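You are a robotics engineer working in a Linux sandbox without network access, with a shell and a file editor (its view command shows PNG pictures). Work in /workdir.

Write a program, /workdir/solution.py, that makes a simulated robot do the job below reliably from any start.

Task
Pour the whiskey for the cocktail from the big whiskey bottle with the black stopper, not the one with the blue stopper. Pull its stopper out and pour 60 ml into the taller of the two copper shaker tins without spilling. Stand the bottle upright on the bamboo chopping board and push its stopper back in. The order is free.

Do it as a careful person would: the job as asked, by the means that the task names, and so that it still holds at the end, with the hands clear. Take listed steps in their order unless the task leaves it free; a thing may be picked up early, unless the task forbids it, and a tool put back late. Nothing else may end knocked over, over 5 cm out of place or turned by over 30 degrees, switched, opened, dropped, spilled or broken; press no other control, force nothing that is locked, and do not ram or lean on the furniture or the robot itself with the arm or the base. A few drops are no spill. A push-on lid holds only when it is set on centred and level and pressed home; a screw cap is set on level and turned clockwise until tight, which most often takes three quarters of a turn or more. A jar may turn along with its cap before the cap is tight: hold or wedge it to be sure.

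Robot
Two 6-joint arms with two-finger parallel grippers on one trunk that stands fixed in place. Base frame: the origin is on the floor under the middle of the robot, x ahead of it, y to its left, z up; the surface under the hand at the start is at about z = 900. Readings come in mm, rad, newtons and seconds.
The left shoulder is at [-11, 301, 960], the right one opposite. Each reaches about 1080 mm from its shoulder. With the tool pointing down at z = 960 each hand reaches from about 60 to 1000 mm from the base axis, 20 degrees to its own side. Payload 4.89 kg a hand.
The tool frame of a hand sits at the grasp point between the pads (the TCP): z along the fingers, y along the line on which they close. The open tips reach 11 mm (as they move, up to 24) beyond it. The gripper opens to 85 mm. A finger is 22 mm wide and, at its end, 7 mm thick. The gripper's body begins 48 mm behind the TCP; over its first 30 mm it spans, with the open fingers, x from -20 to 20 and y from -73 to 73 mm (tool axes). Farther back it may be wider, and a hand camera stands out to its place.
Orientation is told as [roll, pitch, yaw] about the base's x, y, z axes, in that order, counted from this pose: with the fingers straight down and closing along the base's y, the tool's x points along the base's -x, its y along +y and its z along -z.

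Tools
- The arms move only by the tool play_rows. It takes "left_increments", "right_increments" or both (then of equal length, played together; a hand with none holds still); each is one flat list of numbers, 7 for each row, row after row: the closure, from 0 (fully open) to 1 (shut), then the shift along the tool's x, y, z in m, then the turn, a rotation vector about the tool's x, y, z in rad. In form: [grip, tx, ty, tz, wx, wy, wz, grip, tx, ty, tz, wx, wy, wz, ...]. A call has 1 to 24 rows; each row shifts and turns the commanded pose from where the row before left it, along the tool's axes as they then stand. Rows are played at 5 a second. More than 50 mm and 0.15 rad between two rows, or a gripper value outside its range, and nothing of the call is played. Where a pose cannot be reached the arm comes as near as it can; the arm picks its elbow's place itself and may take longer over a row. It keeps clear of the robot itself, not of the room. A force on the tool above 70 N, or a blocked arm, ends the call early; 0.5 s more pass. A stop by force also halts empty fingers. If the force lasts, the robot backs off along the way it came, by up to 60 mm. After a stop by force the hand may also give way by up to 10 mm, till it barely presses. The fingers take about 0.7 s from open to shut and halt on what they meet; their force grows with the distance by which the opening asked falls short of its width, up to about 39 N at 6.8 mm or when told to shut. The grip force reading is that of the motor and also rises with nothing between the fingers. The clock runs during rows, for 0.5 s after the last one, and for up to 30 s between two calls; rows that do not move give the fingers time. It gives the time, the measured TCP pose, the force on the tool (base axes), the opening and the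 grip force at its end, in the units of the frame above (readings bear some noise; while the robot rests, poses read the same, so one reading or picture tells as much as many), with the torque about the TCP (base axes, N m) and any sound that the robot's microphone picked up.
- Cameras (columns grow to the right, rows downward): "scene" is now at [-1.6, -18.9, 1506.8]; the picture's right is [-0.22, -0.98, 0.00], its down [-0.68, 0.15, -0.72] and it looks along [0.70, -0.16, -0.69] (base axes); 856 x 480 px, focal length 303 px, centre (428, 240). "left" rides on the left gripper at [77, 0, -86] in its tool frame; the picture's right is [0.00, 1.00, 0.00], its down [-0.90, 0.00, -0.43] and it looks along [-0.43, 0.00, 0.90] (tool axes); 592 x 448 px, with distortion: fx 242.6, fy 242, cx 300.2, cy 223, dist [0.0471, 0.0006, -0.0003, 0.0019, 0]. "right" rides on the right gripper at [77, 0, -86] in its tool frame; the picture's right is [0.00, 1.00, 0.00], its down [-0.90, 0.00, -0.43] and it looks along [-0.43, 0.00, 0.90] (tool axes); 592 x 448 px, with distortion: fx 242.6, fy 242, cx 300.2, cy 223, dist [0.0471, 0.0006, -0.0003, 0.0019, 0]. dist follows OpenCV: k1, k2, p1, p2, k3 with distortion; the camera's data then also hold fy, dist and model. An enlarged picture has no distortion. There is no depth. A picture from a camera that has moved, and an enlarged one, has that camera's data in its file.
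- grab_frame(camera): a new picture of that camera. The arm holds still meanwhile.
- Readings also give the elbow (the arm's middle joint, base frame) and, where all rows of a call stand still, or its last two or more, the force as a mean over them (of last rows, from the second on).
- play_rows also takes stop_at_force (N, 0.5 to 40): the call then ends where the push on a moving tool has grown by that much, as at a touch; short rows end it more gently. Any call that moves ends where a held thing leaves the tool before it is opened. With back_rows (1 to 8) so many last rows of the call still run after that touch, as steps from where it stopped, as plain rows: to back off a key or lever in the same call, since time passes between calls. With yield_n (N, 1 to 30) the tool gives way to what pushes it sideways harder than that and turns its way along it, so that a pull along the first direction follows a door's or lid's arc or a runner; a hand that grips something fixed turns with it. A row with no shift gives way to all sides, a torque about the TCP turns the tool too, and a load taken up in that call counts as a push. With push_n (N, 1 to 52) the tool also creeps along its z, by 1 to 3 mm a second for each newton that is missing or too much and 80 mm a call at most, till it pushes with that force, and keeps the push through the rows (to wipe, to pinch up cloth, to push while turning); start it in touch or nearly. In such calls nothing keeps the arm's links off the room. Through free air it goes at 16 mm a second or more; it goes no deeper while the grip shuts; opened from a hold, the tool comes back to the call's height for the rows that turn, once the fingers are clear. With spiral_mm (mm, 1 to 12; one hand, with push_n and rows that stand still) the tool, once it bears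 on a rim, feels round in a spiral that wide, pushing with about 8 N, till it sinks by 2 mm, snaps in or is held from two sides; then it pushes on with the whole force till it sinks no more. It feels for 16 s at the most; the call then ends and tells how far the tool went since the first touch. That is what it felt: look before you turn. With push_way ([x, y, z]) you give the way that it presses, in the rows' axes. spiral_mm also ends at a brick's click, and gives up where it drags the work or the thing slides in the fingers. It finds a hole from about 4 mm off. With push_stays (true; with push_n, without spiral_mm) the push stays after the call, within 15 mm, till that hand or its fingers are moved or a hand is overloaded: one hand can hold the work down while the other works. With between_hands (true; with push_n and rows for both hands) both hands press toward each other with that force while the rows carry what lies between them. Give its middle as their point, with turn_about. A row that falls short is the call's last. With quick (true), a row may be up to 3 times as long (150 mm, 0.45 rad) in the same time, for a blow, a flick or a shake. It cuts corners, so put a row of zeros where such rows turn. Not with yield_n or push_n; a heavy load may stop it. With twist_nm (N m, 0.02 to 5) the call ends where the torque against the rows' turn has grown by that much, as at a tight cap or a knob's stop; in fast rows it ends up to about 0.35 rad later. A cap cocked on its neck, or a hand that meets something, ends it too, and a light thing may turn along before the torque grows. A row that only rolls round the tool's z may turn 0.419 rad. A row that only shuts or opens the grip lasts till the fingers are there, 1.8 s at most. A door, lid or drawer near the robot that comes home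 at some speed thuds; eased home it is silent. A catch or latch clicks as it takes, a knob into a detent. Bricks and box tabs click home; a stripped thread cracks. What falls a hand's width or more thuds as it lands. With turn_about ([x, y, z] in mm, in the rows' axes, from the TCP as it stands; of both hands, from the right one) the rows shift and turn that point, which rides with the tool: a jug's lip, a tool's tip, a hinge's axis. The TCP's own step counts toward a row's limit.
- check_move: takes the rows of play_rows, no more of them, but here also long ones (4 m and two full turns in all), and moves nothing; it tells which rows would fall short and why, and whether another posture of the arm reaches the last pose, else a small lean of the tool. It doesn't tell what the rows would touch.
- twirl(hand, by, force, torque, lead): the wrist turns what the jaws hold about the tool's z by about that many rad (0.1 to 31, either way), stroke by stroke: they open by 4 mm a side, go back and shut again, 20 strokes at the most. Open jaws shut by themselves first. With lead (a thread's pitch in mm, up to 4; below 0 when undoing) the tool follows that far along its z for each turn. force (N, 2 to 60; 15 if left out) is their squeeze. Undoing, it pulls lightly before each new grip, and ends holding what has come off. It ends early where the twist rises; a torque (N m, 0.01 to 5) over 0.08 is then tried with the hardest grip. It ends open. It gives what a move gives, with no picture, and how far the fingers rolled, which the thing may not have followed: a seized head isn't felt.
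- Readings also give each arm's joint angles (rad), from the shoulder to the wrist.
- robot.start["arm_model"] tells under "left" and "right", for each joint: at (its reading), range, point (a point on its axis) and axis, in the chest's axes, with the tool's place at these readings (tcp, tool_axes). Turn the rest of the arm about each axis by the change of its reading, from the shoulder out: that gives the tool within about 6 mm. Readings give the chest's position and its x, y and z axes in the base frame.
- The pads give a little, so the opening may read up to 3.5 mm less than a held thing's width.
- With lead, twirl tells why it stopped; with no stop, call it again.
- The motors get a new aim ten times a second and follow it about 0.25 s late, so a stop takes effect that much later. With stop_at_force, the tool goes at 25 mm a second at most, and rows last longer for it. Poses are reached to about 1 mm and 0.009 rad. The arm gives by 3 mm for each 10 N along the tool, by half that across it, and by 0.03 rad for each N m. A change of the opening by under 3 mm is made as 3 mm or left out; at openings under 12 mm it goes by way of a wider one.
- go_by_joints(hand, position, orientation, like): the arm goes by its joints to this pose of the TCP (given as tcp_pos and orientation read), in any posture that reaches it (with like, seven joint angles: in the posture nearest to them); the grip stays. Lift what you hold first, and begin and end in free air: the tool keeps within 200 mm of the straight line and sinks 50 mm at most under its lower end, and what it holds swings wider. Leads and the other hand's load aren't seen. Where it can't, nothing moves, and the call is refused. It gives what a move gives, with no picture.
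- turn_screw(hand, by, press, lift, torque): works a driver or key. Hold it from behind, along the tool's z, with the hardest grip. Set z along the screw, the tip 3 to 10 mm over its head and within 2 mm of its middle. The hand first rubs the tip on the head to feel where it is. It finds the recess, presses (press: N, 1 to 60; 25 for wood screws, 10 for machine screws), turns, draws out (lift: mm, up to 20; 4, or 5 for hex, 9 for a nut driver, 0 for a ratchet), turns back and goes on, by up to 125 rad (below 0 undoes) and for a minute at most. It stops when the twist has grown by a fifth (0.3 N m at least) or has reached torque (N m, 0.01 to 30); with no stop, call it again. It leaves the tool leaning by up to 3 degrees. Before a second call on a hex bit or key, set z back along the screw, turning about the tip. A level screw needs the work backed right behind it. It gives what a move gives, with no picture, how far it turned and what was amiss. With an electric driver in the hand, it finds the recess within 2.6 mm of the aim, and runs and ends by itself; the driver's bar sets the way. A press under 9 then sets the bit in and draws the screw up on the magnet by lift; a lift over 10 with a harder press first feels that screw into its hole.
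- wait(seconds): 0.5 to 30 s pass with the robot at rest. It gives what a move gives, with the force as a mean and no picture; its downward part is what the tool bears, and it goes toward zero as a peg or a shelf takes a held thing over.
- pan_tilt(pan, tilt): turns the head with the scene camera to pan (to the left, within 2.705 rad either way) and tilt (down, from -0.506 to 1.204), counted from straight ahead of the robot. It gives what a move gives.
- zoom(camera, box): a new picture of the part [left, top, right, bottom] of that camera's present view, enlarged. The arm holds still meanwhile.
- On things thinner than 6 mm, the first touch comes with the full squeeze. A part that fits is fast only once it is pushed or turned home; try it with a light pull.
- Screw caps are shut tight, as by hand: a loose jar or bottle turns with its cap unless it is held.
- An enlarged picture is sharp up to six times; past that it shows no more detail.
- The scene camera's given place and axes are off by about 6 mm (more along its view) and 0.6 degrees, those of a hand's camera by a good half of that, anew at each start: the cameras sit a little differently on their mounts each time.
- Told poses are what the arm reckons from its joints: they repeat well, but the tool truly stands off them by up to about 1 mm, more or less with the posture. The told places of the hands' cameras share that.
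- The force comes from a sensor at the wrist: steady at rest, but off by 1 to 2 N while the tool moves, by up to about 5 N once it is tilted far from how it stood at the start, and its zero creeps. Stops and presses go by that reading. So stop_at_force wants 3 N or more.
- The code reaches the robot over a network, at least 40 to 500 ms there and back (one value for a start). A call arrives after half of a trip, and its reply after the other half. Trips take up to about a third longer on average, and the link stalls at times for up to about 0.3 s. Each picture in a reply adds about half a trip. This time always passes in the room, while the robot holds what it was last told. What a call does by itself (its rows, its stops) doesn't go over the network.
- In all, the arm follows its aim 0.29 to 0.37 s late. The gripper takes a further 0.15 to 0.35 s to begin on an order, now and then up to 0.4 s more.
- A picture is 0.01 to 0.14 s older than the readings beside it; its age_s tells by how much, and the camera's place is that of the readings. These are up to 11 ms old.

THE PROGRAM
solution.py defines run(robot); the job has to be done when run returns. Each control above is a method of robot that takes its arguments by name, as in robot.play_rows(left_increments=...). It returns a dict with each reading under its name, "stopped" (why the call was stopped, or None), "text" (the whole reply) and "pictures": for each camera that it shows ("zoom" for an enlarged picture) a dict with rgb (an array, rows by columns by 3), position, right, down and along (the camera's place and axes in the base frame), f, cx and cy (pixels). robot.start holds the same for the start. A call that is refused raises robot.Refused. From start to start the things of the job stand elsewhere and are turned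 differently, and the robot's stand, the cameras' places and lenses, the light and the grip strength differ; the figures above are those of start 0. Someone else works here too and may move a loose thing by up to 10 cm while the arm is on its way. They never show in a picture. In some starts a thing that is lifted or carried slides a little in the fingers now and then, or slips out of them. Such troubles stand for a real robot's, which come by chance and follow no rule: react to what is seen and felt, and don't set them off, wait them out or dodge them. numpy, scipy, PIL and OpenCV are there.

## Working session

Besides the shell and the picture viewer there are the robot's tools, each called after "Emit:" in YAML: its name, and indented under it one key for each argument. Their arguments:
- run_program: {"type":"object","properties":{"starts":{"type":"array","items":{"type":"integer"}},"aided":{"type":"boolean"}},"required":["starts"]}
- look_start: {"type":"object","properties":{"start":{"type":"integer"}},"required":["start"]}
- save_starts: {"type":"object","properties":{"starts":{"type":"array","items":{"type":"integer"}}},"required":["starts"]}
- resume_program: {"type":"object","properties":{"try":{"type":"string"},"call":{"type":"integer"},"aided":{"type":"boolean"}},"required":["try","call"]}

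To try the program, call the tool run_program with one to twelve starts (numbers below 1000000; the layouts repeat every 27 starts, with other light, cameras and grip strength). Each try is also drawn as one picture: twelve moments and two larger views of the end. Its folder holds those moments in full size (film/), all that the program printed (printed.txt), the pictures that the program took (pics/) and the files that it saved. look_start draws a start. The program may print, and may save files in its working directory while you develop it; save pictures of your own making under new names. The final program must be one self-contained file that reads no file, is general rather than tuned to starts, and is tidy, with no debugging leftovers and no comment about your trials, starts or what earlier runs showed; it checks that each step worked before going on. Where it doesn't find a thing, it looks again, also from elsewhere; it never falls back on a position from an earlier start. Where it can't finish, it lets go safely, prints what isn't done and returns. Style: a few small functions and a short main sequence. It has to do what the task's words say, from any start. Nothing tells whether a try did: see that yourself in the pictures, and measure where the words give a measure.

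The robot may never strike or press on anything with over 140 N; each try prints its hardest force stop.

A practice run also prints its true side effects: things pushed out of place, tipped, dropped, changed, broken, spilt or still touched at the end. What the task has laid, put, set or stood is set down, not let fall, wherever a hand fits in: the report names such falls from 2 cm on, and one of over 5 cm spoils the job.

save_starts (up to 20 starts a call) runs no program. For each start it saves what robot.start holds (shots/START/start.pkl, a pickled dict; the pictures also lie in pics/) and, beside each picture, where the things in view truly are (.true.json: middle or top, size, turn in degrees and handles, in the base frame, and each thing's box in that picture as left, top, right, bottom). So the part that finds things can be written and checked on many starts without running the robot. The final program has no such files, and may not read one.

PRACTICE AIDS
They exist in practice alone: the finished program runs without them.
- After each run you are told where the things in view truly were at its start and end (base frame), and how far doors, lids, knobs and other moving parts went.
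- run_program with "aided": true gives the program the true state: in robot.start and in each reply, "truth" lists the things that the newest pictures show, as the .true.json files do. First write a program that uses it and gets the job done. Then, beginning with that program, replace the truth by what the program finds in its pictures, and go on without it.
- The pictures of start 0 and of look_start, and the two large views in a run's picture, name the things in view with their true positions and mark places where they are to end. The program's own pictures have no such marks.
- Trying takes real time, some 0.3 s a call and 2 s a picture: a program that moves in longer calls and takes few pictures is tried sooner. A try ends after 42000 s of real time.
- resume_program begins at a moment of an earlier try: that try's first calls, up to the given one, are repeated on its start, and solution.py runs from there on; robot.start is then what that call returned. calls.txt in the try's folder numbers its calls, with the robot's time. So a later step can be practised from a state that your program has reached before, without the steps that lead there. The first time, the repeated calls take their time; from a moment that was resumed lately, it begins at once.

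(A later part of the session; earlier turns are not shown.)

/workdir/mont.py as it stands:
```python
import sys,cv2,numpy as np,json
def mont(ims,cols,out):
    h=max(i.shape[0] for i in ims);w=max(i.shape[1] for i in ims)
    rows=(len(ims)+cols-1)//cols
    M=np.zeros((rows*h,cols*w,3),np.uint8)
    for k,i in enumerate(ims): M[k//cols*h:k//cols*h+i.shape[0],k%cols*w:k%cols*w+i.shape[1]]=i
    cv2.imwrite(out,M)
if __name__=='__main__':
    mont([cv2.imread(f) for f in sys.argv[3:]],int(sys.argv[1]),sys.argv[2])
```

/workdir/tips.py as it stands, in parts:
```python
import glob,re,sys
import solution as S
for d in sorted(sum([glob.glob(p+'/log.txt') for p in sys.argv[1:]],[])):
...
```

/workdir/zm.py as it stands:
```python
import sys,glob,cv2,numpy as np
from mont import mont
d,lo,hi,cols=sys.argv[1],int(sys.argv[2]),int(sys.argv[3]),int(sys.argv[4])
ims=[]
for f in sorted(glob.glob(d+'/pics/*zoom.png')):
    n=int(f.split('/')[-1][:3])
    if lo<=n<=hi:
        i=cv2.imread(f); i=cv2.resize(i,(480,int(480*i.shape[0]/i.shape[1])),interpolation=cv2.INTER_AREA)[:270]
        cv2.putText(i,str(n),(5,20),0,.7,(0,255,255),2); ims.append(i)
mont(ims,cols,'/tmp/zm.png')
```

Emit:
run_program:
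  starts: [213,220,222,93,96,83,59,76,125,205,70,91]
  aided: true

```text
start 213: the program ran to its end; ended at 282 s after 145 calls; force stops 0; side effects: none; picture: runs/048_start213/film.png
truly, at the start (base frame, mm): rye whiskey bottle middle [821.0, 12.0, 1029.0], turned 77.0 degrees; large copper shaker tin middle [456.0, -153.0, 988.0], turned 88.0 degrees; chopping board top [578.0, 193.0, 918.0], turned 88.0 degrees; bitters cap middle [620.0, -95.0, 1062.0], turned 112.0 degrees; part-peeled orange middle [591.0, 238.0, 955.0], turned 90.0 degrees; half-lifted orange peel middle [618.0, 213.0, 968.0], turned 90.0 degrees; torn orange end middle [532.0, -17.0, 917.0], turned 90.0 degrees; bamboo chopping board middle [578.0, 193.0, 909.0], turned 88.0 degrees
truly, at the end (base frame, mm): rye whiskey bottle middle [495.0, 117.0, 1047.0], turned 110.0 degrees; large copper shaker tin middle [456.0, -153.0, 988.0], turned 88.0 degrees; chopping board top [578.0, 193.0, 918.0], turned 88.0 degrees; cork stopper middle [495.0, 117.0, 1176.0], turned 111.0 degrees; part-peeled orange middle [591.0, 237.0, 955.0], turned 90.0 degrees; half-lifted orange peel middle [618.0, 213.0, 968.0], turned 90.0 degrees; bamboo chopping board middle [578.0, 193.0, 909.0], turned 88.0 degrees; orange peel middle [651.0, 202.0, 923.0]; torn orange end middle [532.0, -17.0, 917.0], turned 90.0 degrees; bitters cap middle [620.0, -95.0, 1062.0], turned 112.0 degrees; bitters bottle middle [620.0, -95.0, 984.0], turned 112.0 degrees; small copper shaker tin middle [475.0, -515.0, 964.0], turned 90.0 degrees; black muddler middle [590.0, -575.0, 1004.0], turned 90.0 degrees; tall copper jigger middle [600.0, -465.0, 961.0], turned 90.0 degrees
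END poured 59.2 heard popsnap ([495.0, 117.0, 1176.0], 0)

start 220: the program ran to its end; ended at 264 s after 152 calls; force stops 0; side effects: none; picture: runs/048_start220/film.png
truly, at the start (base frame, mm): rye whiskey bottle middle [765.0, -95.0, 1029.0], turned -178.0 degrees; large copper shaker tin middle [468.0, -236.0, 988.0], turned 107.0 degrees; chopping board top [578.0, 143.0, 918.0], turned 88.0 degrees; bitters cap middle [620.0, -145.0, 1062.0], turned 112.0 degrees; bitters bottle middle [620.0, -145.0, 984.0], turned 112.0 degrees; cork stopper middle [765.0, -95.0, 1158.0], turned -178.0 degrees; half-lifted orange peel middle [618.0, 163.0, 968.0], turned 90.0 degrees; part-peeled orange middle [591.0, 188.0, 955.0], turned 90.0 degrees; cork stopper middle [804.0, -208.0, 1158.0], turned 142.0 degrees; gilt rocks glass middle [485.0, -450.0, 946.0], turned 110.0 degrees; torn orange end middle [532.0, -67.0, 917.0], turned 90.0 degrees; gilt glass mug middle [637.0, -344.0, 946.0], turned 18.0 degrees; bamboo chopping board middle [578.0, 143.0, 909.0], turned 88.0 degrees
truly, at the end (base frame, mm): rye whiskey bottle middle [494.0, 56.0, 1047.0], turned 144.0 degrees; large copper shaker tin middle [468.0, -236.0, 988.0], turned 107.0 degrees; chopping board top [578.0, 143.0, 918.0], turned 88.0 degrees; cork stopper middle [494.0, 56.0, 1176.0], turned 145.0 degrees; part-peeled orange middle [591.0, 188.0, 955.0], turned 90.0 degrees; half-lifted orange peel middle [618.0, 163.0, 968.0], turned 90.0 degrees; bamboo chopping board middle [578.0, 143.0, 909.0], turned 88.0 degrees; torn orange end middle [532.0, -67.0, 917.0], turned 90.0 degrees; orange peel middle [651.0, 152.0, 923.0]; bitters cap middle [620.0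, -145.0, 1062.0], turned 112.0 degrees; bitters bottle middle [620.0, -145.0, 984.0], turned 112.0 degrees; small copper shaker tin middle [475.0, -565.0, 964.0], turned 90.0 degrees; tall copper jigger middle [600.0, -515.0, 961.0], turned 90.0 degrees; black muddler middle [590.0, -625.0, 1004.0], turned 90.0 degrees
truly, parts that move: syrup pump slides from 0 (shut) to 13 (open) mm: -0 at the start, -0 to -0 on the way, -0 at the end
END poured 58.8 heard popsnap ([494.0, 56.0, 1176.0], 0)

start 222: the program ran to its end; ended at 421 s after 210 calls; force stops 0; side effects: none; picture: runs/048_start222/film.png
truly, at the start (base frame, mm): rye whiskey bottle middle [884.0, -3.0, 1029.0], turned -32.0 degrees; large copper shaker tin middle [477.0, -166.0, 988.0], turned -29.0 degrees; chopping board top [578.0, 143.0, 918.0], turned 88.0 degrees; bitters cap middle [620.0, -145.0, 1062.0], turned 112.0 degrees; part-peeled orange middle [591.0, 188.0, 955.0], turned 90.0 degrees; half-lifted orange peel middle [618.0, 163.0, 968.0], turned 90.0 degrees; bamboo chopping board middle [578.0, 143.0, 909.0], turned 88.0 degrees
truly, at the end (base frame, mm): rye whiskey bottle middle [479.0, 46.0, 1047.0], turned -60.0 degrees; large copper shaker tin middle [477.0, -166.0, 988.0], turned -29.0 degrees; chopping board top [578.0, 143.0, 918.0], turned 88.0 degrees; cork stopper middle [479.0, 46.0, 1176.0], turned -69.0 degrees; part-peeled orange middle [591.0, 187.0, 955.0], turned 90.0 degrees; half-lifted orange peel middle [618.0, 163.0, 968.0], turned 90.0 degrees; bamboo chopping board middle [578.0, 143.0, 909.0], turned 88.0 degrees; orange peel middle [651.0, 152.0, 923.0]; torn orange end middle [532.0, -67.0, 917.0], turned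 90.0 degrees; bitters cap middle [620.0, -145.0, 1062.0], turned 112.0 degrees; bitters bottle middle [620.0, -145.0, 984.0], turned 112.0 degrees; small copper shaker tin middle [475.0, -565.0, 964.0], turned 90.0 degrees; tall copper jigger middle [600.0, -515.0, 961.0], turned 90.0 degrees; black muddler middle [590.0, -625.0, 1004.0], turned 90.0 degrees
truly, parts that move: syrup pump slides from 0 (shut) to 13 (open) mm: -0 at the start, -0 to -0 on the way, -0 at the end
Trouble: the bottle has slid far in the fingers
END poured 57.3 heard popsnap ([479.0, 46.0, 1176.0], 0)

start 93: the program ran to its end; ended at 863 s after 429 calls; force stops 0; side effects: whiskey rye/cap is still touched; picture: runs/048_start93/film.png
truly, at the start (base frame, mm): rye whiskey bottle middle [827.0, -10.0, 1029.0], turned -129.0 degrees; large copper shaker tin middle [449.0, -295.0, 988.0], turned -104.0 degrees; chopping board top [578.0, 92.0, 918.0], turned 88.0 degrees; bitters cap middle [620.0, -196.0, 1062.0], turned 112.0 degrees; part-peeled orange middle [591.0, 137.0, 955.0], turned 90.0 degrees; half-lifted orange peel middle [618.0, 113.0, 968.0], turned 90.0 degrees; bamboo chopping board middle [578.0, 92.0, 909.0], turned 88.0 degrees; bitters bottle middle [620.0, -196.0, 984.0], turned 112.0 degrees; torn orange end middle [532.0, -117.0, 917.0], turned 90.0 degrees
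truly, at the end (base frame, mm): rye whiskey bottle middle [493.0, 12.0, 1047.0], turned -89.0 degrees; large copper shaker tin middle [449.0, -295.0, 988.0], turned -104.0 degrees; chopping board top [578.0, 92.0, 918.0], turned 88.0 degrees; cork stopper middle [470.0, -469.0, 1400.0], turned 9.0 degrees; small copper shaker tin middle [475.0, -615.0, 964.0], turned 90.0 degrees; bitters cap middle [620.0, -196.0, 1062.0], turned 112.0 degrees; tall copper jigger middle [600.0, -565.0, 961.0], turned 90.0 degrees
truly, parts that move: syrup pump slides from 0 (shut) to 13 (open) mm: -0 at the start, -0 to -0 on the way, -0 at the end; top bar-end unit drawer slides from 0 (shut) to 475 (open) mm: 0 at the start, 0 to 0 on the way, 0 at the end
Trouble: the stopper is not to be seen between the fingers
Trouble: the stopper is not to be seen between the fingers
Trouble: the stopper is not to be seen between the fingers
Trouble: the stopper is not to be seen between the fingers
Trouble: the stopper is not to be seen between the fingers
Trouble: the stopper is not to be seen between the fingers
Trouble: the stopper is not to be seen between the fingers
Trouble: the stopper is not to be seen between the fingers
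Trouble: the stopper is not to be seen between the fingers
Trouble: the stopper is not to be seen between the fingers
Trouble: the stopper is not to be seen between the fingers
Trouble: the stopper is not to be seen between the fingers
Trouble: the counter was not felt under the stopper
Trouble: the counter was not felt under the stopper
Trouble: the counter was not felt under the stopper
Trouble: the counter was not felt under the stopper
Trouble: the counter was not felt under the stopper
Trouble: the counter was not felt under the stopper
Trouble: the counter was not felt under the stopper
Trouble: the counter was not felt under the stopper
Trouble: the counter was not felt under the stopper
Trouble: the counter was not felt under the stopper
Trouble: the counter was not felt under the stopper
Trouble: the counter was not felt under the stopper
Not done: standing the bottle on the board with its stopper pushed back in.
END poured 61.9 heard pop ([470.0, -469.0, 1400.0], 0)

start 96: the program ran to its end; ended at 529 s after 253 calls; force stops 0; side effects: none; picture: runs/048_start96/film.png
truly, at the start (base frame, mm): rye whiskey bottle middle [650.0, -89.0, 1029.0], turned 129.0 degrees; large copper shaker tin middle [422.0, -133.0, 988.0], turned -46.0 degrees; chopping board top [528.0, 193.0, 918.0], turned 88.0 degrees; cork stopper middle [650.0, -89.0, 1158.0], turned 129.0 degrees; bitters cap middle [570.0, -95.0, 1062.0], turned 112.0 degrees; half-lifted orange peel middle [568.0, 213.0, 968.0], turned 90.0 degrees; part-peeled orange middle [541.0, 237.0, 955.0], turned 90.0 degrees; bitters bottle middle [570.0, -95.0, 984.0], turned 112.0 degrees; cork stopper middle [754.0, -158.0, 1158.0], turned 142.0 degrees
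truly, at the end (base frame, mm): rye whiskey bottle middle [479.0, 94.0, 1047.0], turned 120.0 degrees; large copper shaker tin middle [422.0, -133.0, 988.0], turned -46.0 degrees; cork stopper middle [479.0, 94.0, 1176.0], turned 112.0 degrees; part-peeled orange middle [541.0, 237.0, 955.0], turned 90.0 degrees; half-lifted orange peel middle [568.0, 213.0, 968.0], turned 90.0 degrees; bamboo chopping board middle [528.0, 193.0, 909.0], turned 88.0 degrees; orange peel middle [601.0, 202.0, 923.0]; torn orange end middle [482.0, -17.0, 917.0], turned 90.0 degrees; bitters cap middle [570.0, -95.0, 1062.0], turned 112.0 degrees; bitters bottle middle [570.0, -95.0, 984.0], turned 112.0 degrees; black muddler middle [540.0, -575.0, 1004.0], turned 90.0 degrees; small copper shaker tin middle [425.0, -515.0, 964.0], turned 90.0 degrees; tall copper jigger middle [550.0, -465.0, 961.0], turned 90.0 degrees
Trouble: the bottle has slid far in the fingers
Trouble: the bottle has slid far in the fingers
END poured 59.8 heard popsnap ([479.0, 94.0, 1176.0], 0)

start 83: the program ran to its end; ended at 432 s after 276 calls; force stops 0; side effects: none; picture: runs/048_start83/film.png
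truly, at the start (base frame, mm): rye whiskey bottle middle [820.0, -132.0, 1029.0], turned -134.0 degrees; large copper shaker tin middle [465.0, -229.0, 988.0], turned -172.0 degrees; chopping board top [578.0, 92.0, 918.0], turned 88.0 degrees; bitters cap middle [620.0, -196.0, 1062.0], turned 112.0 degrees; bitters bottle middle [620.0, -196.0, 984.0], turned 112.0 degrees; part-peeled orange middle [591.0, 137.0, 955.0], turned 90.0 degrees; half-lifted orange peel middle [618.0, 113.0, 968.0], turned 90.0 degrees; torn orange end middle [532.0, -117.0, 917.0], turned 90.0 degrees; bamboo chopping board middle [578.0, 92.0, 909.0], turned 88.0 degrees; cork stopper middle [804.0, -259.0, 1158.0], turned 142.0 degrees; gilt rocks glass middle [485.0, -500.0, 946.0], turned 110.0 degrees; gilt glass mug middle [636.0, -394.0, 946.0], turned 18.0 degrees
truly, at the end (base frame, mm): rye whiskey bottle middle [476.0, -5.0, 1047.0], turned -95.0 degrees; large copper shaker tin middle [465.0, -229.0, 988.0], turned -172.0 degrees; chopping board top [578.0, 92.0, 918.0], turned 88.0 degrees; cork stopper middle [476.0, -5.0, 1176.0], turned -104.0 degrees; part-peeled orange middle [591.0, 137.0, 955.0], turned 90.0 degrees; half-lifted orange peel middle [618.0, 113.0, 968.0], turned 90.0 degrees; bamboo chopping board middle [578.0, 92.0, 909.0], turned 88.0 degrees; orange peel middle [651.0, 101.0, 923.0]; torn orange end middle [532.0, -117.0, 917.0], turned 90.0 degrees; bitters cap middle [620.0, -196.0, 1062.0], turned 112.0 degrees; bitters bottle middle [620.0, -196.0, 984.0], turned 112.0 degrees; small copper shaker tin middle [475.0, -615.0, 964.0], turned 90.0 degrees; tall copper jigger middle [600.0, -565.0, 961.0], turned 90.0 degrees
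truly, parts that move: syrup pump slides from 0 (shut) to 13 (open) mm: -0 at the start, -0 to -0 on the way, -0 at the end
Trouble: the bottle has slid far in the fingers
Trouble: the bottle has slid far in the fingers
END poured 62.2 heard popsnap ([476.0, -5.0, 1176.0], 0)

start 59: the program ran to its end; ended at 336 s after 172 calls; force stops 0; side effects: none; picture: runs/048_start59/film.png
truly, at the start (base frame, mm): rye whiskey bottle middle [767.0, -93.0, 1029.0], turned 177.0 degrees; large copper shaker tin middle [470.0, -189.0, 988.0], turned 19.0 degrees; chopping board top [578.0, 142.0, 918.0], turned 88.0 degrees; bitters cap middle [620.0, -146.0, 1062.0], turned 112.0 degrees; bitters bottle middle [620.0, -146.0, 984.0], turned 112.0 degrees; part-peeled orange middle [591.0, 187.0, 955.0], turned 90.0 degrees; half-lifted orange peel middle [618.0, 163.0, 968.0], turned 90.0 degrees; gilt rocks glass middle [485.0, -450.0, 946.0], turned 110.0 degrees; cork stopper middle [767.0, -93.0, 1158.0], turned 177.0 degrees; cork stopper middle [804.0, -209.0, 1158.0], turned 142.0 degrees; gilt glass mug middle [636.0, -344.0, 946.0], turned 18.0 degrees; bamboo chopping board middle [578.0, 142.0, 909.0], turned 88.0 degrees; torn orange end middle [532.0, -67.0, 917.0], turned 90.0 degrees
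truly, at the end (base frame, mm): rye whiskey bottle middle [533.0, 64.0, 1047.0], turned 125.0 degrees; large copper shaker tin middle [470.0, -189.0, 988.0], turned 19.0 degrees; cork stopper middle [533.0, 64.0, 1176.0], turned 115.0 degrees; part-peeled orange middle [591.0, 187.0, 955.0], turned 90.0 degrees; half-lifted orange peel middle [618.0, 163.0, 968.0], turned 90.0 degrees; bamboo chopping board middle [578.0, 142.0, 909.0], turned 88.0 degrees; orange peel middle [651.0, 152.0, 923.0]; torn orange end middle [532.0, -67.0, 917.0], turned 90.0 degrees; bitters cap middle [620.0, -146.0, 1062.0], turned 112.0 degrees; bitters bottle middle [620.0, -146.0, 984.0], turned 112.0 degrees; small copper shaker tin middle [475.0, -565.0, 964.0], turned 90.0 degrees; tall copper jigger middle [600.0, -515.0, 961.0], turned 90.0 degrees; black muddler middle [590.0, -625.0, 1004.0], turned 90.0 degrees
truly, parts that move: syrup pump slides from 0 (shut) to 13 (open) mm: -0 at the start, -0 to -0 on the way, -0 at the end
END poured 63.4 heard popsnap ([533.0, 64.0, 1176.0], 0)

start 76: the program ran to its end; ended at 407 s after 201 calls; force stops 0; side effects: none; picture: runs/048_start76/film.png
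truly, at the start (base frame, mm): rye whiskey bottle middle [778.0, 31.0, 1029.0], turned -36.0 degrees; large copper shaker tin middle [458.0, -198.0, 988.0], turned 88.0 degrees; chopping board top [528.0, 192.0, 918.0], turned 88.0 degrees; bitters cap middle [570.0, -96.0, 1062.0], turned 112.0 degrees; bitters bottle middle [570.0, -96.0, 984.0], turned 112.0 degrees; cork stopper middle [754.0, -159.0, 1158.0], turned 142.0 degrees; half-lifted orange peel middle [568.0, 213.0, 968.0], turned 90.0 degrees; part-peeled orange middle [541.0, 237.0, 955.0], turned 90.0 degrees; torn orange end middle [482.0, -17.0, 917.0], turned 90.0 degrees
truly, at the end (base frame, mm): rye whiskey bottle middle [486.0, 109.0, 1047.0], turned -60.0 degrees; large copper shaker tin middle [458.0, -198.0, 988.0], turned 88.0 degrees; cork stopper middle [486.0, 109.0, 1176.0], turned -52.0 degrees; part-peeled orange middle [541.0, 237.0, 955.0], turned 90.0 degrees; half-lifted orange peel middle [568.0, 213.0, 968.0], turned 90.0 degrees; bamboo chopping board middle [528.0, 192.0, 909.0], turned 88.0 degrees; orange peel middle [601.0, 201.0, 923.0]; torn orange end middle [482.0, -17.0, 917.0], turned 90.0 degrees; bitters cap middle [570.0, -96.0, 1062.0], turned 112.0 degrees; bitters bottle middle [570.0, -96.0, 984.0], turned 112.0 degrees; black muddler middle [540.0, -575.0, 1004.0], turned 90.0 degrees; small copper shaker tin middle [425.0, -515.0, 964.0], turned 90.0 degrees; tall copper jigger middle [550.0, -465.0, 961.0], turned 90.0 degrees
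Trouble: the bottle has slid far in the fingers
END poured 62.0 heard popsnap ([486.0, 109.0, 1176.0], 0)

start 125: the program ran to its end; ended at 464 s after 273 calls; force stops 0; side effects: none; picture: runs/048_start125/film.png
truly, at the start (base frame, mm): rye whiskey bottle middle [939.0, -155.0, 1029.0], turned 131.0 degrees; large copper shaker tin middle [490.0, -234.0, 988.0], turned 159.0 degrees; chopping board top [578.0, 143.0, 918.0], turned 88.0 degrees; bitters cap middle [620.0, -145.0, 1062.0], turned 112.0 degrees; part-peeled orange middle [591.0, 188.0, 955.0], turned 90.0 degrees; half-lifted orange peel middle [618.0, 163.0, 968.0], turned 90.0 degrees; bamboo chopping board middle [578.0, 143.0, 909.0], turned 88.0 degrees; torn orange end middle [532.0, -67.0, 917.0], turned 90.0 degrees
truly, at the end (base frame, mm): rye whiskey bottle middle [484.0, 61.0, 1047.0], turned 120.0 degrees; large copper shaker tin middle [490.0, -234.0, 988.0], turned 159.0 degrees; chopping board top [578.0, 143.0, 918.0], turned 88.0 degrees; cork stopper middle [484.0, 61.0, 1176.0], turned 149.0 degrees; part-peeled orange middle [591.0, 188.0, 955.0], turned 90.0 degrees; half-lifted orange peel middle [618.0, 163.0, 968.0], turned 90.0 degrees; bamboo chopping board middle [578.0, 143.0, 909.0], turned 88.0 degrees; orange peel middle [651.0, 152.0, 923.0]; torn orange end middle [532.0, -67.0, 917.0], turned 90.0 degrees; bitters cap middle [620.0, -145.0, 1062.0], turned 112.0 degrees; bitters bottle middle [620.0, -145.0, 984.0], turned 112.0 degrees; small copper shaker tin middle [475.0, -565.0, 964.0], turned 90.0 degrees; tall copper jigger middle [600.0, -515.0, 961.0], turned 90.0 degrees; black muddler middle [590.0, -625.0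, 1004.0], turned 90.0 degrees
truly, parts that move: syrup pump slides from 0 (shut) to 13 (open) mm: -0 at the start, -0 to -0 on the way, -0 at the end
Trouble: the bottle has slid far in the fingers
Trouble: the bottle's edges are not to be seen
END poured 58.1 heard snap ([484.0, 61.0, 1176.0], 0)

start 205: the program ran to its end; ended at 336 s after 169 calls; force stops 0; side effects: none; picture: runs/048_start205/film.png
truly, at the start (base frame, mm): rye whiskey bottle middle [794.0, -12.0, 1029.0], turned 6.0 degrees; large copper shaker tin middle [456.0, -272.0, 988.0], turned 95.0 degrees; chopping board top [528.0, 142.0, 918.0], turned 88.0 degrees; bitters cap middle [570.0, -146.0, 1062.0], turned 112.0 degrees; half-lifted orange peel middle [568.0, 163.0, 968.0], turned 90.0 degrees; part-peeled orange middle [541.0, 187.0, 955.0], turned 90.0 degrees; bamboo chopping board middle [528.0, 142.0, 909.0], turned 88.0 degrees; bitters bottle middle [570.0, -146.0, 984.0], turned 112.0 degrees; torn orange end middle [482.0, -67.0, 917.0], turned 90.0 degrees; orange peel middle [601.0, 151.0, 923.0]; cork stopper middle [754.0, -209.0, 1158.0], turned 142.0 degrees
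truly, at the end (base frame, mm): rye whiskey bottle middle [485.0, 42.0, 1047.0], turned -35.0 degrees; large copper shaker tin middle [456.0, -272.0, 988.0], turned 95.0 degrees; cork stopper middle [485.0, 42.0, 1176.0], turned -44.0 degrees; part-peeled orange middle [541.0, 187.0, 955.0], turned 90.0 degrees; half-lifted orange peel middle [568.0, 163.0, 968.0], turned 90.0 degrees; bamboo chopping board middle [528.0, 142.0, 909.0], turned 88.0 degrees; torn orange end middle [482.0, -67.0, 917.0], turned 90.0 degrees; orange peel middle [601.0, 151.0, 923.0]; bitters cap middle [570.0, -146.0, 1062.0], turned 112.0 degrees; bitters bottle middle [570.0, -146.0, 984.0], turned 112.0 degrees; tall copper jigger middle [550.0, -515.0, 961.0], turned 90.0 degrees; black muddler middle [540.0, -625.0, 1004.0], turned 90.0 degrees; small copper shaker tin middle [425.0, -565.0, 964.0], turned 90.0 degrees; cork stopper middle [754.0, -209.0, 1158.0], turned 142.0 degrees
truly, parts that move: syrup pump slides from 0 (shut) to 13 (open) mm: -0 at the start, -0 to -0 on the way, -0 at the end
END poured 58.7 heard popsnap ([485.0, 42.0, 1176.0], 0)

start 70: the program ran to its end; ended at 291 s after 165 calls; force stops 0; side effects: none; picture: runs/048_start70/film.png
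truly, at the start (base frame, mm): rye whiskey bottle middle [794.0, -12.0, 1029.0], turned 6.0 degrees; large copper shaker tin middle [456.0, -272.0, 988.0], turned 95.0 degrees; chopping board top [528.0, 143.0, 918.0], turned 88.0 degrees; bitters cap middle [570.0, -145.0, 1062.0], turned 112.0 degrees; cork stopper middle [754.0, -208.0, 1158.0], turned 142.0 degrees; bitters bottle middle [570.0, -145.0, 984.0], turned 112.0 degrees; gilt glass mug middle [587.0, -344.0, 946.0], turned 18.0 degrees; gilt rocks glass middle [435.0, -450.0, 946.0], turned 110.0 degrees; torn orange end middle [482.0, -67.0, 917.0], turned 90.0 degrees; half-lifted orange peel middle [568.0, 163.0, 968.0], turned 90.0 degrees; part-peeled orange middle [541.0, 187.0, 955.0], turned 90.0 degrees; tall copper jigger middle [550.0, -515.0, 961.0], turned 90.0 degrees
truly, at the end (base frame, mm): rye whiskey bottle middle [489.0, 41.0, 1047.0], turned -35.0 degrees; large copper shaker tin middle [456.0, -272.0, 988.0], turned 95.0 degrees; cork stopper middle [489.0, 41.0, 1176.0], turned -44.0 degrees; part-peeled orange middle [541.0, 187.0, 955.0], turned 90.0 degrees; half-lifted orange peel middle [568.0, 163.0, 968.0], turned 90.0 degrees; bamboo chopping board middle [528.0, 143.0, 909.0], turned 88.0 degrees; torn orange end middle [482.0, -67.0, 917.0], turned 90.0 degrees; orange peel middle [601.0, 152.0, 923.0]; bitters cap middle [570.0, -145.0, 1062.0], turned 112.0 degrees; bitters bottle middle [570.0, -145.0, 984.0], turned 112.0 degrees; tall copper jigger middle [550.0, -515.0, 961.0], turned 90.0 degrees; black muddler middle [540.0, -625.0, 1004.0], turned 90.0 degrees; small copper shaker tin middle [425.0, -565.0, 964.0], turned 90.0 degrees; cork stopper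 middle [754.0, -208.0, 1158.0], turned 142.0 degrees
truly, parts that move: syrup pump slides from 0 (shut) to 13 (open) mm: -0 at the start, -0 to -0 on the way, -0 at the end
END poured 60.1 heard popsnap ([489.0, 41.0, 1176.0], 0)

start 91: the program ran to its end; ended at 367 s after 211 calls; force stops 0; side effects: none; picture: runs/048_start91/film.png
truly, at the start (base frame, mm): rye whiskey bottle middle [846.0, -5.0, 1029.0], turned 66.0 degrees; large copper shaker tin middle [459.0, -274.0, 988.0], turned -137.0 degrees; chopping board top [578.0, 142.0, 918.0], turned 88.0 degrees; bitters cap middle [620.0, -146.0, 1062.0], turned 112.0 degrees; part-peeled orange middle [591.0, 187.0, 955.0], turned 90.0 degrees; half-lifted orange peel middle [618.0, 163.0, 968.0], turned 90.0 degrees; bamboo chopping board middle [578.0, 142.0, 909.0], turned 88.0 degrees
truly, at the end (base frame, mm): rye whiskey bottle middle [483.0, 56.0, 1047.0], turned 100.0 degrees; large copper shaker tin middle [459.0, -274.0, 988.0], turned -137.0 degrees; chopping board top [578.0, 142.0, 918.0], turned 88.0 degrees; cork stopper middle [483.0, 56.0, 1176.0], turned 101.0 degrees; part-peeled orange middle [591.0, 187.0, 955.0], turned 90.0 degrees; half-lifted orange peel middle [618.0, 163.0, 968.0], turned 90.0 degrees; bamboo chopping board middle [578.0, 142.0, 909.0], turned 88.0 degrees; orange peel middle [651.0, 151.0, 923.0]; torn orange end middle [532.0, -67.0, 917.0], turned 90.0 degrees; bitters cap middle [620.0, -146.0, 1062.0], turned 112.0 degrees; bitters bottle middle [620.0, -146.0, 984.0], turned 112.0 degrees; small copper shaker tin middle [475.0, -565.0, 964.0], turned 90.0 degrees; tall copper jigger middle [600.0, -515.0,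 961.0], turned 90.0 degrees; black muddler middle [590.0, -625.0, 1004.0], turned 90.0 degrees
truly, parts that move: syrup pump slides from 0 (shut) to 13 (open) mm: -0 at the start, -0 to -0 on the way, -0 at the end
Trouble: the bottle has slid far in the fingers
END poured 58.6 heard popsnap ([483.0, 56.0, 1176.0], 0)
```

```bash
cd /workdir; sed -i 's/import solution as S/import final as S/' tips.py; python3 tips.py 'runs/048_*' | grep -v "stopper is not\|counter was not"; python3 tinml.py 'runs/048_*'; grep -n "in right\|draw_stopper\|shut right" runs/048_start93/log.txt | head -20; ls runs/048_start93/pics/*zoom.png | xargs -n1 basename | tr '\n' ' '
```

```text
048_start125
   u 122.6 late -0.00 want  33.0 got  31.6  true_late  0.12  pre  -0.2 post   0.1  grip ('[-2.4,  0.1]', '0.3') -> ('[-4.9,  1.2]', '-0.2')
   u 129.2 late  0.08 want  22.4 got  15.6  true_late  0.79  pre   0.8 post  -0.7  grip ('[-4.9,  1.2]', '-0.2') -> ('[-10.8,   8.2]', '-0.4')
      Trouble: the bottle has slid far in the fingers
      Trouble: the bottle's edges are not to be seen
   u 132.4 late  0.37 want   7.0 got  11.1  true_late -0.18  pre   0.1 post   0.1  grip ('[-0.9, -0.5]', '0.2') -> ('[-0.9, -0.9]', '0.2')
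048_start205
   u 110.5 late  0.00 want  33.0 got  26.7  true_late  0.58  pre   0.3 post   0.0  grip ('[2.2, 2.2]', '1.0') -> ('[0.3, 4.2]', '-1.1')
   u 116.0 late  0.30 want  27.3 got  22.7  true_late  0.74  pre   0.4 post  -0.1  grip ('[0.3, 4.2]', '-1.1') -> ('[-1.3,  5.9]', '-1.6')
   u 120.8 late  0.56 want  10.6 got   9.3  true_late  0.73  pre  -0.9 post   0.0  grip ('[-1.3,  5.9]', '-1.6') -> ('[-5.3,  9.5]', '-3.0')
048_start213
   u 112.9 late -0.00 want  33.0 got  32.0  true_late  0.08  pre   0.5 post  -0.4  grip ('[-1.9, -3.4]', '0.2') -> ('[-5.2,  0.1]', '-0.3')
   u 119.5 late  0.06 want  22.0 got  27.2  true_late -0.45  pre  -0.2 post   0.1  grip ('[-5.2,  0.1]', '-0.3') -> ('[-5.6,  0.3]', '-0.2')
048_start220
   u 108.3 late -0.00 want  33.0 got  39.9  true_late -0.59  pre   0.1 post   0.0  grip ('[ 2.4, -1.7]', '-0.3') -> ('[-0.6,  1.5]', '-1.9')
   u 116.6 late -0.35 want  14.1 got  18.9  true_late -0.88  pre  -0.2 post   0.1  grip ('[-0.6,  1.5]', '-1.9') -> ('[-0.4,  1.3]', '-2.0')
048_start222
   u 101.7 late -0.00 want  33.0 got  31.4  true_late  0.14  pre   1.1 post  -2.0  grip ('[-3.5,  0.6]', '-0.1') -> ('[-13.3,   8.4]', '-1.1')
      Trouble: the bottle has slid far in the fingers
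   u 108.3 late  0.00 want  22.7 got  22.0  true_late  0.07  pre   0.1 post   0.2  grip ('[-1. ,  5.1]', '1.0') -> ('[-1.2,  5.1]', '1.1')
   u 112.8 late  0.04 want   6.6 got   3.9  true_late  0.49  pre   0.0 post   0.1  grip ('[-1.2,  5.1]', '1.1') -> ('[-4.2, 10.2]', '0.6')
048_start59
   u 97.8 late -0.00 want  33.0 got  40.6  true_late -0.65  pre   0.0 post   0.0  grip ('[-0.3,  1.3]', '0.4') -> ('[-0.3,  1.5]', '0.5')
   u 106.3 late -0.38 want  13.4 got  14.0  true_late -0.45  pre   0.1 post  -0.2  grip ('[-0.3,  1.5]', '0.5') -> ('[-0.4,  1.5]', '0.5')
   u 109.2 late -0.43 want   5.4 got   8.8  true_late -0.93  pre   0.4 post  -0.1  grip ('[-0.4,  1.5]', '0.5') -> ('[-4.4, 17.4]', '1.0')
048_start70
   u 121.9 late -0.00 want  33.0 got  37.8  true_late -0.41  pre   0.0 post  -0.7  grip ('[ 4. , -2.5]', '-0.3') -> ('[-7.2,  9.8]', '-0.2')
   u 129.8 late -0.25 want  16.2 got  17.5  true_late -0.40  pre   0.3 post  -0.2  grip ('[-7.2,  9.8]', '-0.2') -> ('[-6.9,  9.6]', '-0.2')
   u 133.5 late -0.34 want   4.7 got   4.8  true_late -0.36  pre   0.4 post  -0.4  grip ('[-6.9,  9.6]', '-0.2') -> ('[-6.8,  9.4]', '-0.2')
048_start76
   u 95.3 late -0.00 want  33.0 got  35.7  true_late -0.23  pre   0.1 post   0.0  grip ('[-1.6, -3.8]', '-0.0') -> ('[-1.7, -3.8]', '0.0')
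   u 102.8 late -0.14 want  18.3 got  21.1  true_late -0.43  pre   0.4 post   0.0  grip ('[-1.7, -3.8]', '0.0') -> ('[-11.2,   6.3]', '0.4')
      Trouble: the bottle has slid far in the fingers
   u 107.0 late -0.32 want   3.9 got   5.9  true_late -0.64  pre  -0.3 post   0.1  grip ('[ 0.1, -1.3]', '0.2') -> ('[ 0.1, -1.5]', '0.1')
048_start83
   u 114.1 late  0.00 want  33.0 got  39.0  true_late -0.51  pre   0.0 post   0.1  grip ('[0.7, 3.7]', '1.4') -> ('[-8.5, 13.4]', '-3.2')
   u 122.2 late -0.31 want  15.0 got  14.3  true_late -0.23  pre  -1.3 post  -0.2  grip ('[-8.5, 13.4]', '-3.2') -> ('[-14.3,  23.7]', '-1.0')
      Trouble: the bottle has slid far in the fingers
      Trouble: the bottle has slid far in the fingers
   u 125.2 late -0.26 want   6.5 got   8.7  true_late -0.58  pre  -0.2 post  -0.1  grip ('[ 1. , 10.9]', '1.7') -> ('[-1.6, 15.5]', '-2.6')
048_start91
      Trouble: the bottle has slid far in the fingers
   u 112.2 late -0.00 want  33.0 got  32.4  true_late  0.05  pre  -0.2 post   0.1  grip ('[-0.8, -0.8]', '0.4') -> ('[-0.8, -0.8]', '0.4')
   u 119.0 late  0.03 want  21.9 got  24.2  true_late -0.20  pre  -0.1 post   0.1  grip ('[-0.8, -0.8]', '0.4') -> ('[-3. ,  5.8]', '0.6')
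   u 124.0 late -0.11 want   3.7 got   2.3  true_late  0.17  pre   0.2 post  -0.3  grip ('[-3. ,  5.8]', '0.6') -> ('[-7.7, 10.5]', '-1.4')
048_start93
   u 111.3 late -0.00 want  33.0 got  35.1  true_late -0.19  pre   0.2 post  -0.1  grip ('[-0.4, -1.6]', '-0.1') -> ('[-0.4, -1.3]', '0.0')
   u 118.6 late -0.11 want  18.9 got  21.4  true_late -0.37  pre  -0.4 post  -0.1  grip ('[-0.4, -1.3]', '0.0') -> ('[-7.7,  8.2]', '0.9')
   u 123.1 late -0.26 want   3.5 got   5.4  true_late -0.58  pre  -0.1 post   0.0  grip ('[-7.7,  8.2]', '0.9') -> ('[-10.1,  12. ]', '1.1')
048_start96
   u 109.1 late -0.00 want  33.0 got  32.2  true_late  0.07  pre   0.4 post   0.0  grip ('[-1.6, -1.5]', '0.3') -> ('[-3. ,  0.8]', '0.5')
   u 115.8 late  0.04 want  21.9 got  22.1  true_late  0.02  pre  -0.6 post  -0.7  grip ('[-3. ,  0.8]', '0.5') -> ('[-10.1,   6.8]', '-1.0')
      Trouble: the bottle has slid far in the fingers
      Trouble: the bottle has slid far in the fingers
   u 120.2 late  0.02 want   6.5 got   6.3  true_late  0.06  pre   0.3 post   0.0  grip ('[-1. , -0.9]', '0.5') -> ('[-5.5,  2. ]', '-0.6')
runs/048_start125 tin 58.8 R 45.10 r 18.32 res 0.05 0.01 ['58.1']
runs/048_start205 tin 58.2 R 46.83 r 18.67 res 0.05 0.02 ['58.7']
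runs/048_start213 tin 63.3 R 46.08 r 18.67 res 0.04 0.01 ['59.2']
runs/048_start220 tin 63.1 R 44.39 r 18.30 res 0.04 0.02 ['58.8']
runs/048_start222 tin 56.3 R 45.24 r 18.31 res 0.06 0.03 ['57.3']
runs/048_start59 tin 62.7 R 44.95 r 18.45 res 0.07 0.01 ['63.4']
runs/048_start70 tin 59.5 R 45.72 r 18.46 res 0.06 0.02 ['60.1']
runs/048_start76 tin 60.9 R 44.31 r 18.23 res 0.05 0.02 ['62.0']
runs/048_start83 tin 64.0 R 45.31 r 18.54 res 0.04 0.01 ['62.2']
runs/048_start91 tin 62.6 R 45.51 r 18.55 res 0.04 0.02 ['58.6']
runs/048_start93 tin 50.2 R 46.66 r 24.09 res 0.34 0.27 ['61.9']
runs/048_start96 tin 60.2 R 46.04 r 18.60 res 0.07 0.03 ['59.8']
23:   shut right 34.8 [-0.1 -0.1  1. ]
25:draw_stopper #1-54 t=104.3 
27:   #56 t=105.6 in right [-19.8   0.4   1.8] tilt 2 yaw 9.0 gap 32.9
008_zoom.png 014_zoom.png 017_zoom.png 029_zoom.png 032_zoom.png 034_zoom.png 057_zoom.png 079_zoom.png 084_zoom.png 091_zoom.png 097_zoom.png 104_zoom.png 111_zoom.png 116_zoom.png 123_zoom.png 128_zoom.png 135_zoom.png 140_zoom.png 146_zoom.png 161_zoom.png 169_zoom.png 180_zoom.png 188_zoom.png 199_zoom.png 207_zoom.png 218_zoom.png 225_zoom.png 236_zoom.png 243_zoom.png 254_zoom.png 261_zoom.png 272_zoom.png 279_zoom.png 289_zoom.png 297_zoom.png 307_zoom.png 315_zoom.png 325_zoom.png 333_zoom.png 343_zoom.png 351_zoom.png 361_zoom.png 369_zoom.png 
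```

```bash
cd /workdir; sed -n 1,75p runs/048_start93/log.txt | cut -c1-260; python3 zm.py runs/048_start93 150 260 3
```

```text
find_eye_error #4-4 t=7.8 [-1.6 -4.  -1.1]
survey #4-7 t=9.1 ('err', array([ 8., -1.]), [array([ 815., -260.,  900.]), array([ 625., -194.,  900.])])
plan_neck_grip #8-9 t=11.2 (-45, 30)
sight_bottle #10-12 t=15.2 (6.3, 'err', array([ 1.7, -0.9]), ([827.0, -10.0, 1029.0], -129.0, 0))
sight_bottle #13-15 t=17.6 (0.9, 'err', array([ 0.7, -0.8]), ([827.0, -10.0, 1029.0], -129.0, 0))
   #17 t=22.4 play_rows {'stop_at_force': 6} left [825.7, -8.7, 1133.7] F [-1.4, -2.9, 3.4] gap 70.3 {}
   shut left 29.5 [-1.7 -3.   3.4]
   #23 t=31.0 in left [ 53.   -0.6 -90.6] tilt 0 yaw -129.0 gap 29.5
   #25 t=35.5 in left [ 56.9   0.3 -95.9] tilt 0 yaw -104.0 gap 29.5
      outline [-49.4  56.9] 106.4
      outline [-45.1  47.9] 93.0
      outline [-26.7  40.3] 67.0
measure_turn #21-29 t=42.7 (-84.0, 'true', -83.0)
choose_place #29-32 t=44.3 (array([497.,   6., 918.]), -90, -6.0)
   #36 t=59.4 play_rows {'stop_at_force': 5} left [494.2, 6.5, 1181.4] F [-0.6, -3.4, -8.6] gap 29.5 {}
   #37 t=62.4 play_rows {'stop_at_force': 5} left [493.6, 6.4, 1166.3] F [-0.3, -3.1, -5.0] gap 29.5 {'stopped': 'stopped in row 12 touch'}
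set_down #32-43 t=72.9 
sight_bottle #44-46 t=77.2 (10.7, 'err', array([ 0.3, -0.7]), ([486.0, 7.0, 1047.0], -90.0, 0))
locate_bottle #43-46 t=77.2 ('err', array([ 0.3, -0.7]))
   #48 t=83.8 play_rows {'stop_at_force': 5} left [486.1, 27.9, 1022.6] F [-0.5, -0.9, 3.7] gap 85.2 {}
   shut left 56.9 [-0.7 -0.7  3.9]
   #51 t=93.2 play_rows {'stop_at_force': 6} right [487.3, 6.8, 1196.0] F [0.5, 0.2, 0.6] gap 85.2 {}
   shut right 34.8 [-0.1 -0.1  1. ]
   #53 t=100.0 play_rows {} right [487.2, 7.0, 1240.4] F [0.7, 0.2, -0.1] gap 34.8 {'heard': 'pop'}
draw_stopper #1-54 t=104.3 
   #56 t=105.6 in left [11.1 -0.  31.1] tilt 0 yaw -90.0 gap 56.9
   #56 t=105.6 in right [-19.8   0.4   1.8] tilt 2 yaw 9.0 gap 32.9
tin_stays #57-58 t=107.8 (True, 'err', array([-5. ,  2.5]))
      outline [-50.3  54.5] 104.8
read_ullage #63-68 t=120.6 ('ullage', 111.3, 'ml', 0.0, 'grip', array([-0.4, -1.6]), -0.1, 'hold', array([11.3,  0. , 31.4]), 'true', array([11.9, -0.4, 31. ]), 'axis', [0.0, -0.08])
tin_stays #69-70 t=125.9 (True, 'err', array([-5. ,  2.5]))
find_lean #74-74 t=131.6 ('lean', 0.2, 'believed', 67.8, 'true', ([444.0, -159.0, 1077.0], -90.0, 68))
tin_stays #74-75 t=131.6 (True, 'err', array([-5.5,  2.5]))
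tip #75 start 83.61 beyond 4.34 poured 0.0
   after tip:
find_lean #79-79 t=139.0 ('lean', -0.1, 'believed', 68.23, 'true', ([443.0, -159.0, 1076.0], -90.0, 68))
      outline [-50.4  54.2] 104.6
read_ullage #80-85 t=149.5 ('ullage', 118.61, 'ml', 35.1, 'grip', array([-0.4, -1.3]), 0.0, 'hold', array([11.5,  0. , 31.1]), 'true', array([11.6,  0.4, 31.1]), 'axis', [-0.04, -0.18])
   #87 t=153.9 in left [15.  -0.1 29.1] tilt 50 yaw -90.0 gap 56.9
tin_stays #86-87 t=153.9 (True, 'err', array([-4.5,  2. ]))
find_lean #91-91 t=158.7 ('lean', -0.4, 'believed', 68.0, 'true', ([445.0, -158.0, 1072.0], -90.0, 68))
tin_stays #91-92 t=158.7 (True, 'err', array([-5.5,  2. ]))
tip #92 start 84.9 beyond 2.99 poured 35.1
   after tip:
find_lean #96-96 t=166.1 ('lean', -0.1, 'believed', 68.29, 'true', ([444.0, -157.0, 1072.0], -90.0, 68))
   #100 t=175.2 in left [22.2  0.1 25.2] tilt 2 yaw -90.0 gap 56.9
      outline [-56.2  48.9] 105.1
      outline [-50.2  54.8] 105.0
read_ullage #97-107 t=180.4 ('ullage', 123.06, 'ml', 56.5, 'grip', array([-7.7,  8.2]), 0.9, 'hold', array([22. ,  0. , 24.3]), 'true', array([22.3, -0.4, 24.6]), 'axis', [0.13, -0.17])
tin_stays #108-109 t=184.5 (True, 'err', array([-5. ,  2.5]))
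find_lean #113-113 t=189.3 ('lean', -0.1, 'believed', 67.99, 'true', ([444.0, -160.0, 1077.0], -90.0, 68))
tin_stays #113-114 t=189.3 (True, 'err', array([-5.5,  2.5]))
tip #114 start 85.59 beyond 0.98 poured 56.5
   after tip:
find_lean #118-118 t=196.9 ('lean', 0.0, 'believed', 68.24, 'true', ([444.0, -159.0, 1076.0], -91.0, 68))
   #122 t=206.2 in left [25.4  0.2 21.6] tilt 1 yaw -90.0 gap 56.9
      outline [-52.5  52.4] 104.9
read_ullage #119-124 t=207.5 ('ullage', 124.19, 'ml', 61.9, 'grip', array([-10.1,  12. ]), 1.1, 'hold', array([25.5,  0. , 21.5]), 'true', array([25.3, -0.2, 21.3]), 'axis', [-0.01, -0.32])
   #127 t=218.1 play_rows {'stop_at_force': 5} left [487.5, 35.4, 1067.0] F [-0.6, -1.3, -6.5] gap 56.9 {}
   #128 t=222.4 play_rows {'stop_at_force': 5} left [487.1, 35.1, 1036.9] F [-0.3, -1.1, -5.1] gap 56.9 {'stopped': 'stopped in row 19 touch'}
set_down #124-134 t=232.3 
sight_bottle #135-137 t=234.2 (1.4, 'err', array([ 0.6, -0.3]), ([487.0, 7.0, 1047.0], -90.0, 0))
locate_bottle #134-137 t=234.2 ('err', array([ 0.6, -0.3]))
   #139 t=240.8 play_rows {'stop_at_force': 5} left [487.1, 28.3, 1022.5] F [-1.0, -0.9, 2.9] gap 85.2 {}
   shut left 56.9 [-1.1 -0.5  3.2]
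   #142 t=244.6 in left [11.6 -0.2 31.2] tilt 0 yaw -90.0 gap 56.9
Trouble: the stopper is not to be seen between the fingers
   shut left 56.9 [-0.4  1.   3.2]
sight_bottle #152-154 t=266.7 (0.3, 'err', array([ 0.9, -0.2]), ([487.0, 7.0, 1047.0], -90.0, 0))
locate_bottle #151-154 t=266.7 ('err', array([ 0.9, -0.2]))
   #156 t=273.3 play_rows {'stop_at_force': 5} left [487.5, 28.1, 1021.8] F [-0.8, -0.6, 2.9] gap 85.2 {}
   shut left 57.1 [-0.5 -0.4  3.4]
Trouble: the stopper is not to be seen between the fingers
   shut left 57.1 [0.4 1.7 3.1]
sight_bottle #169-171 t=299.0 (1.7, 'err', array([0.3, 1.5]), ([488.0, 7.0, 1047.0], -90.0, 0))
```

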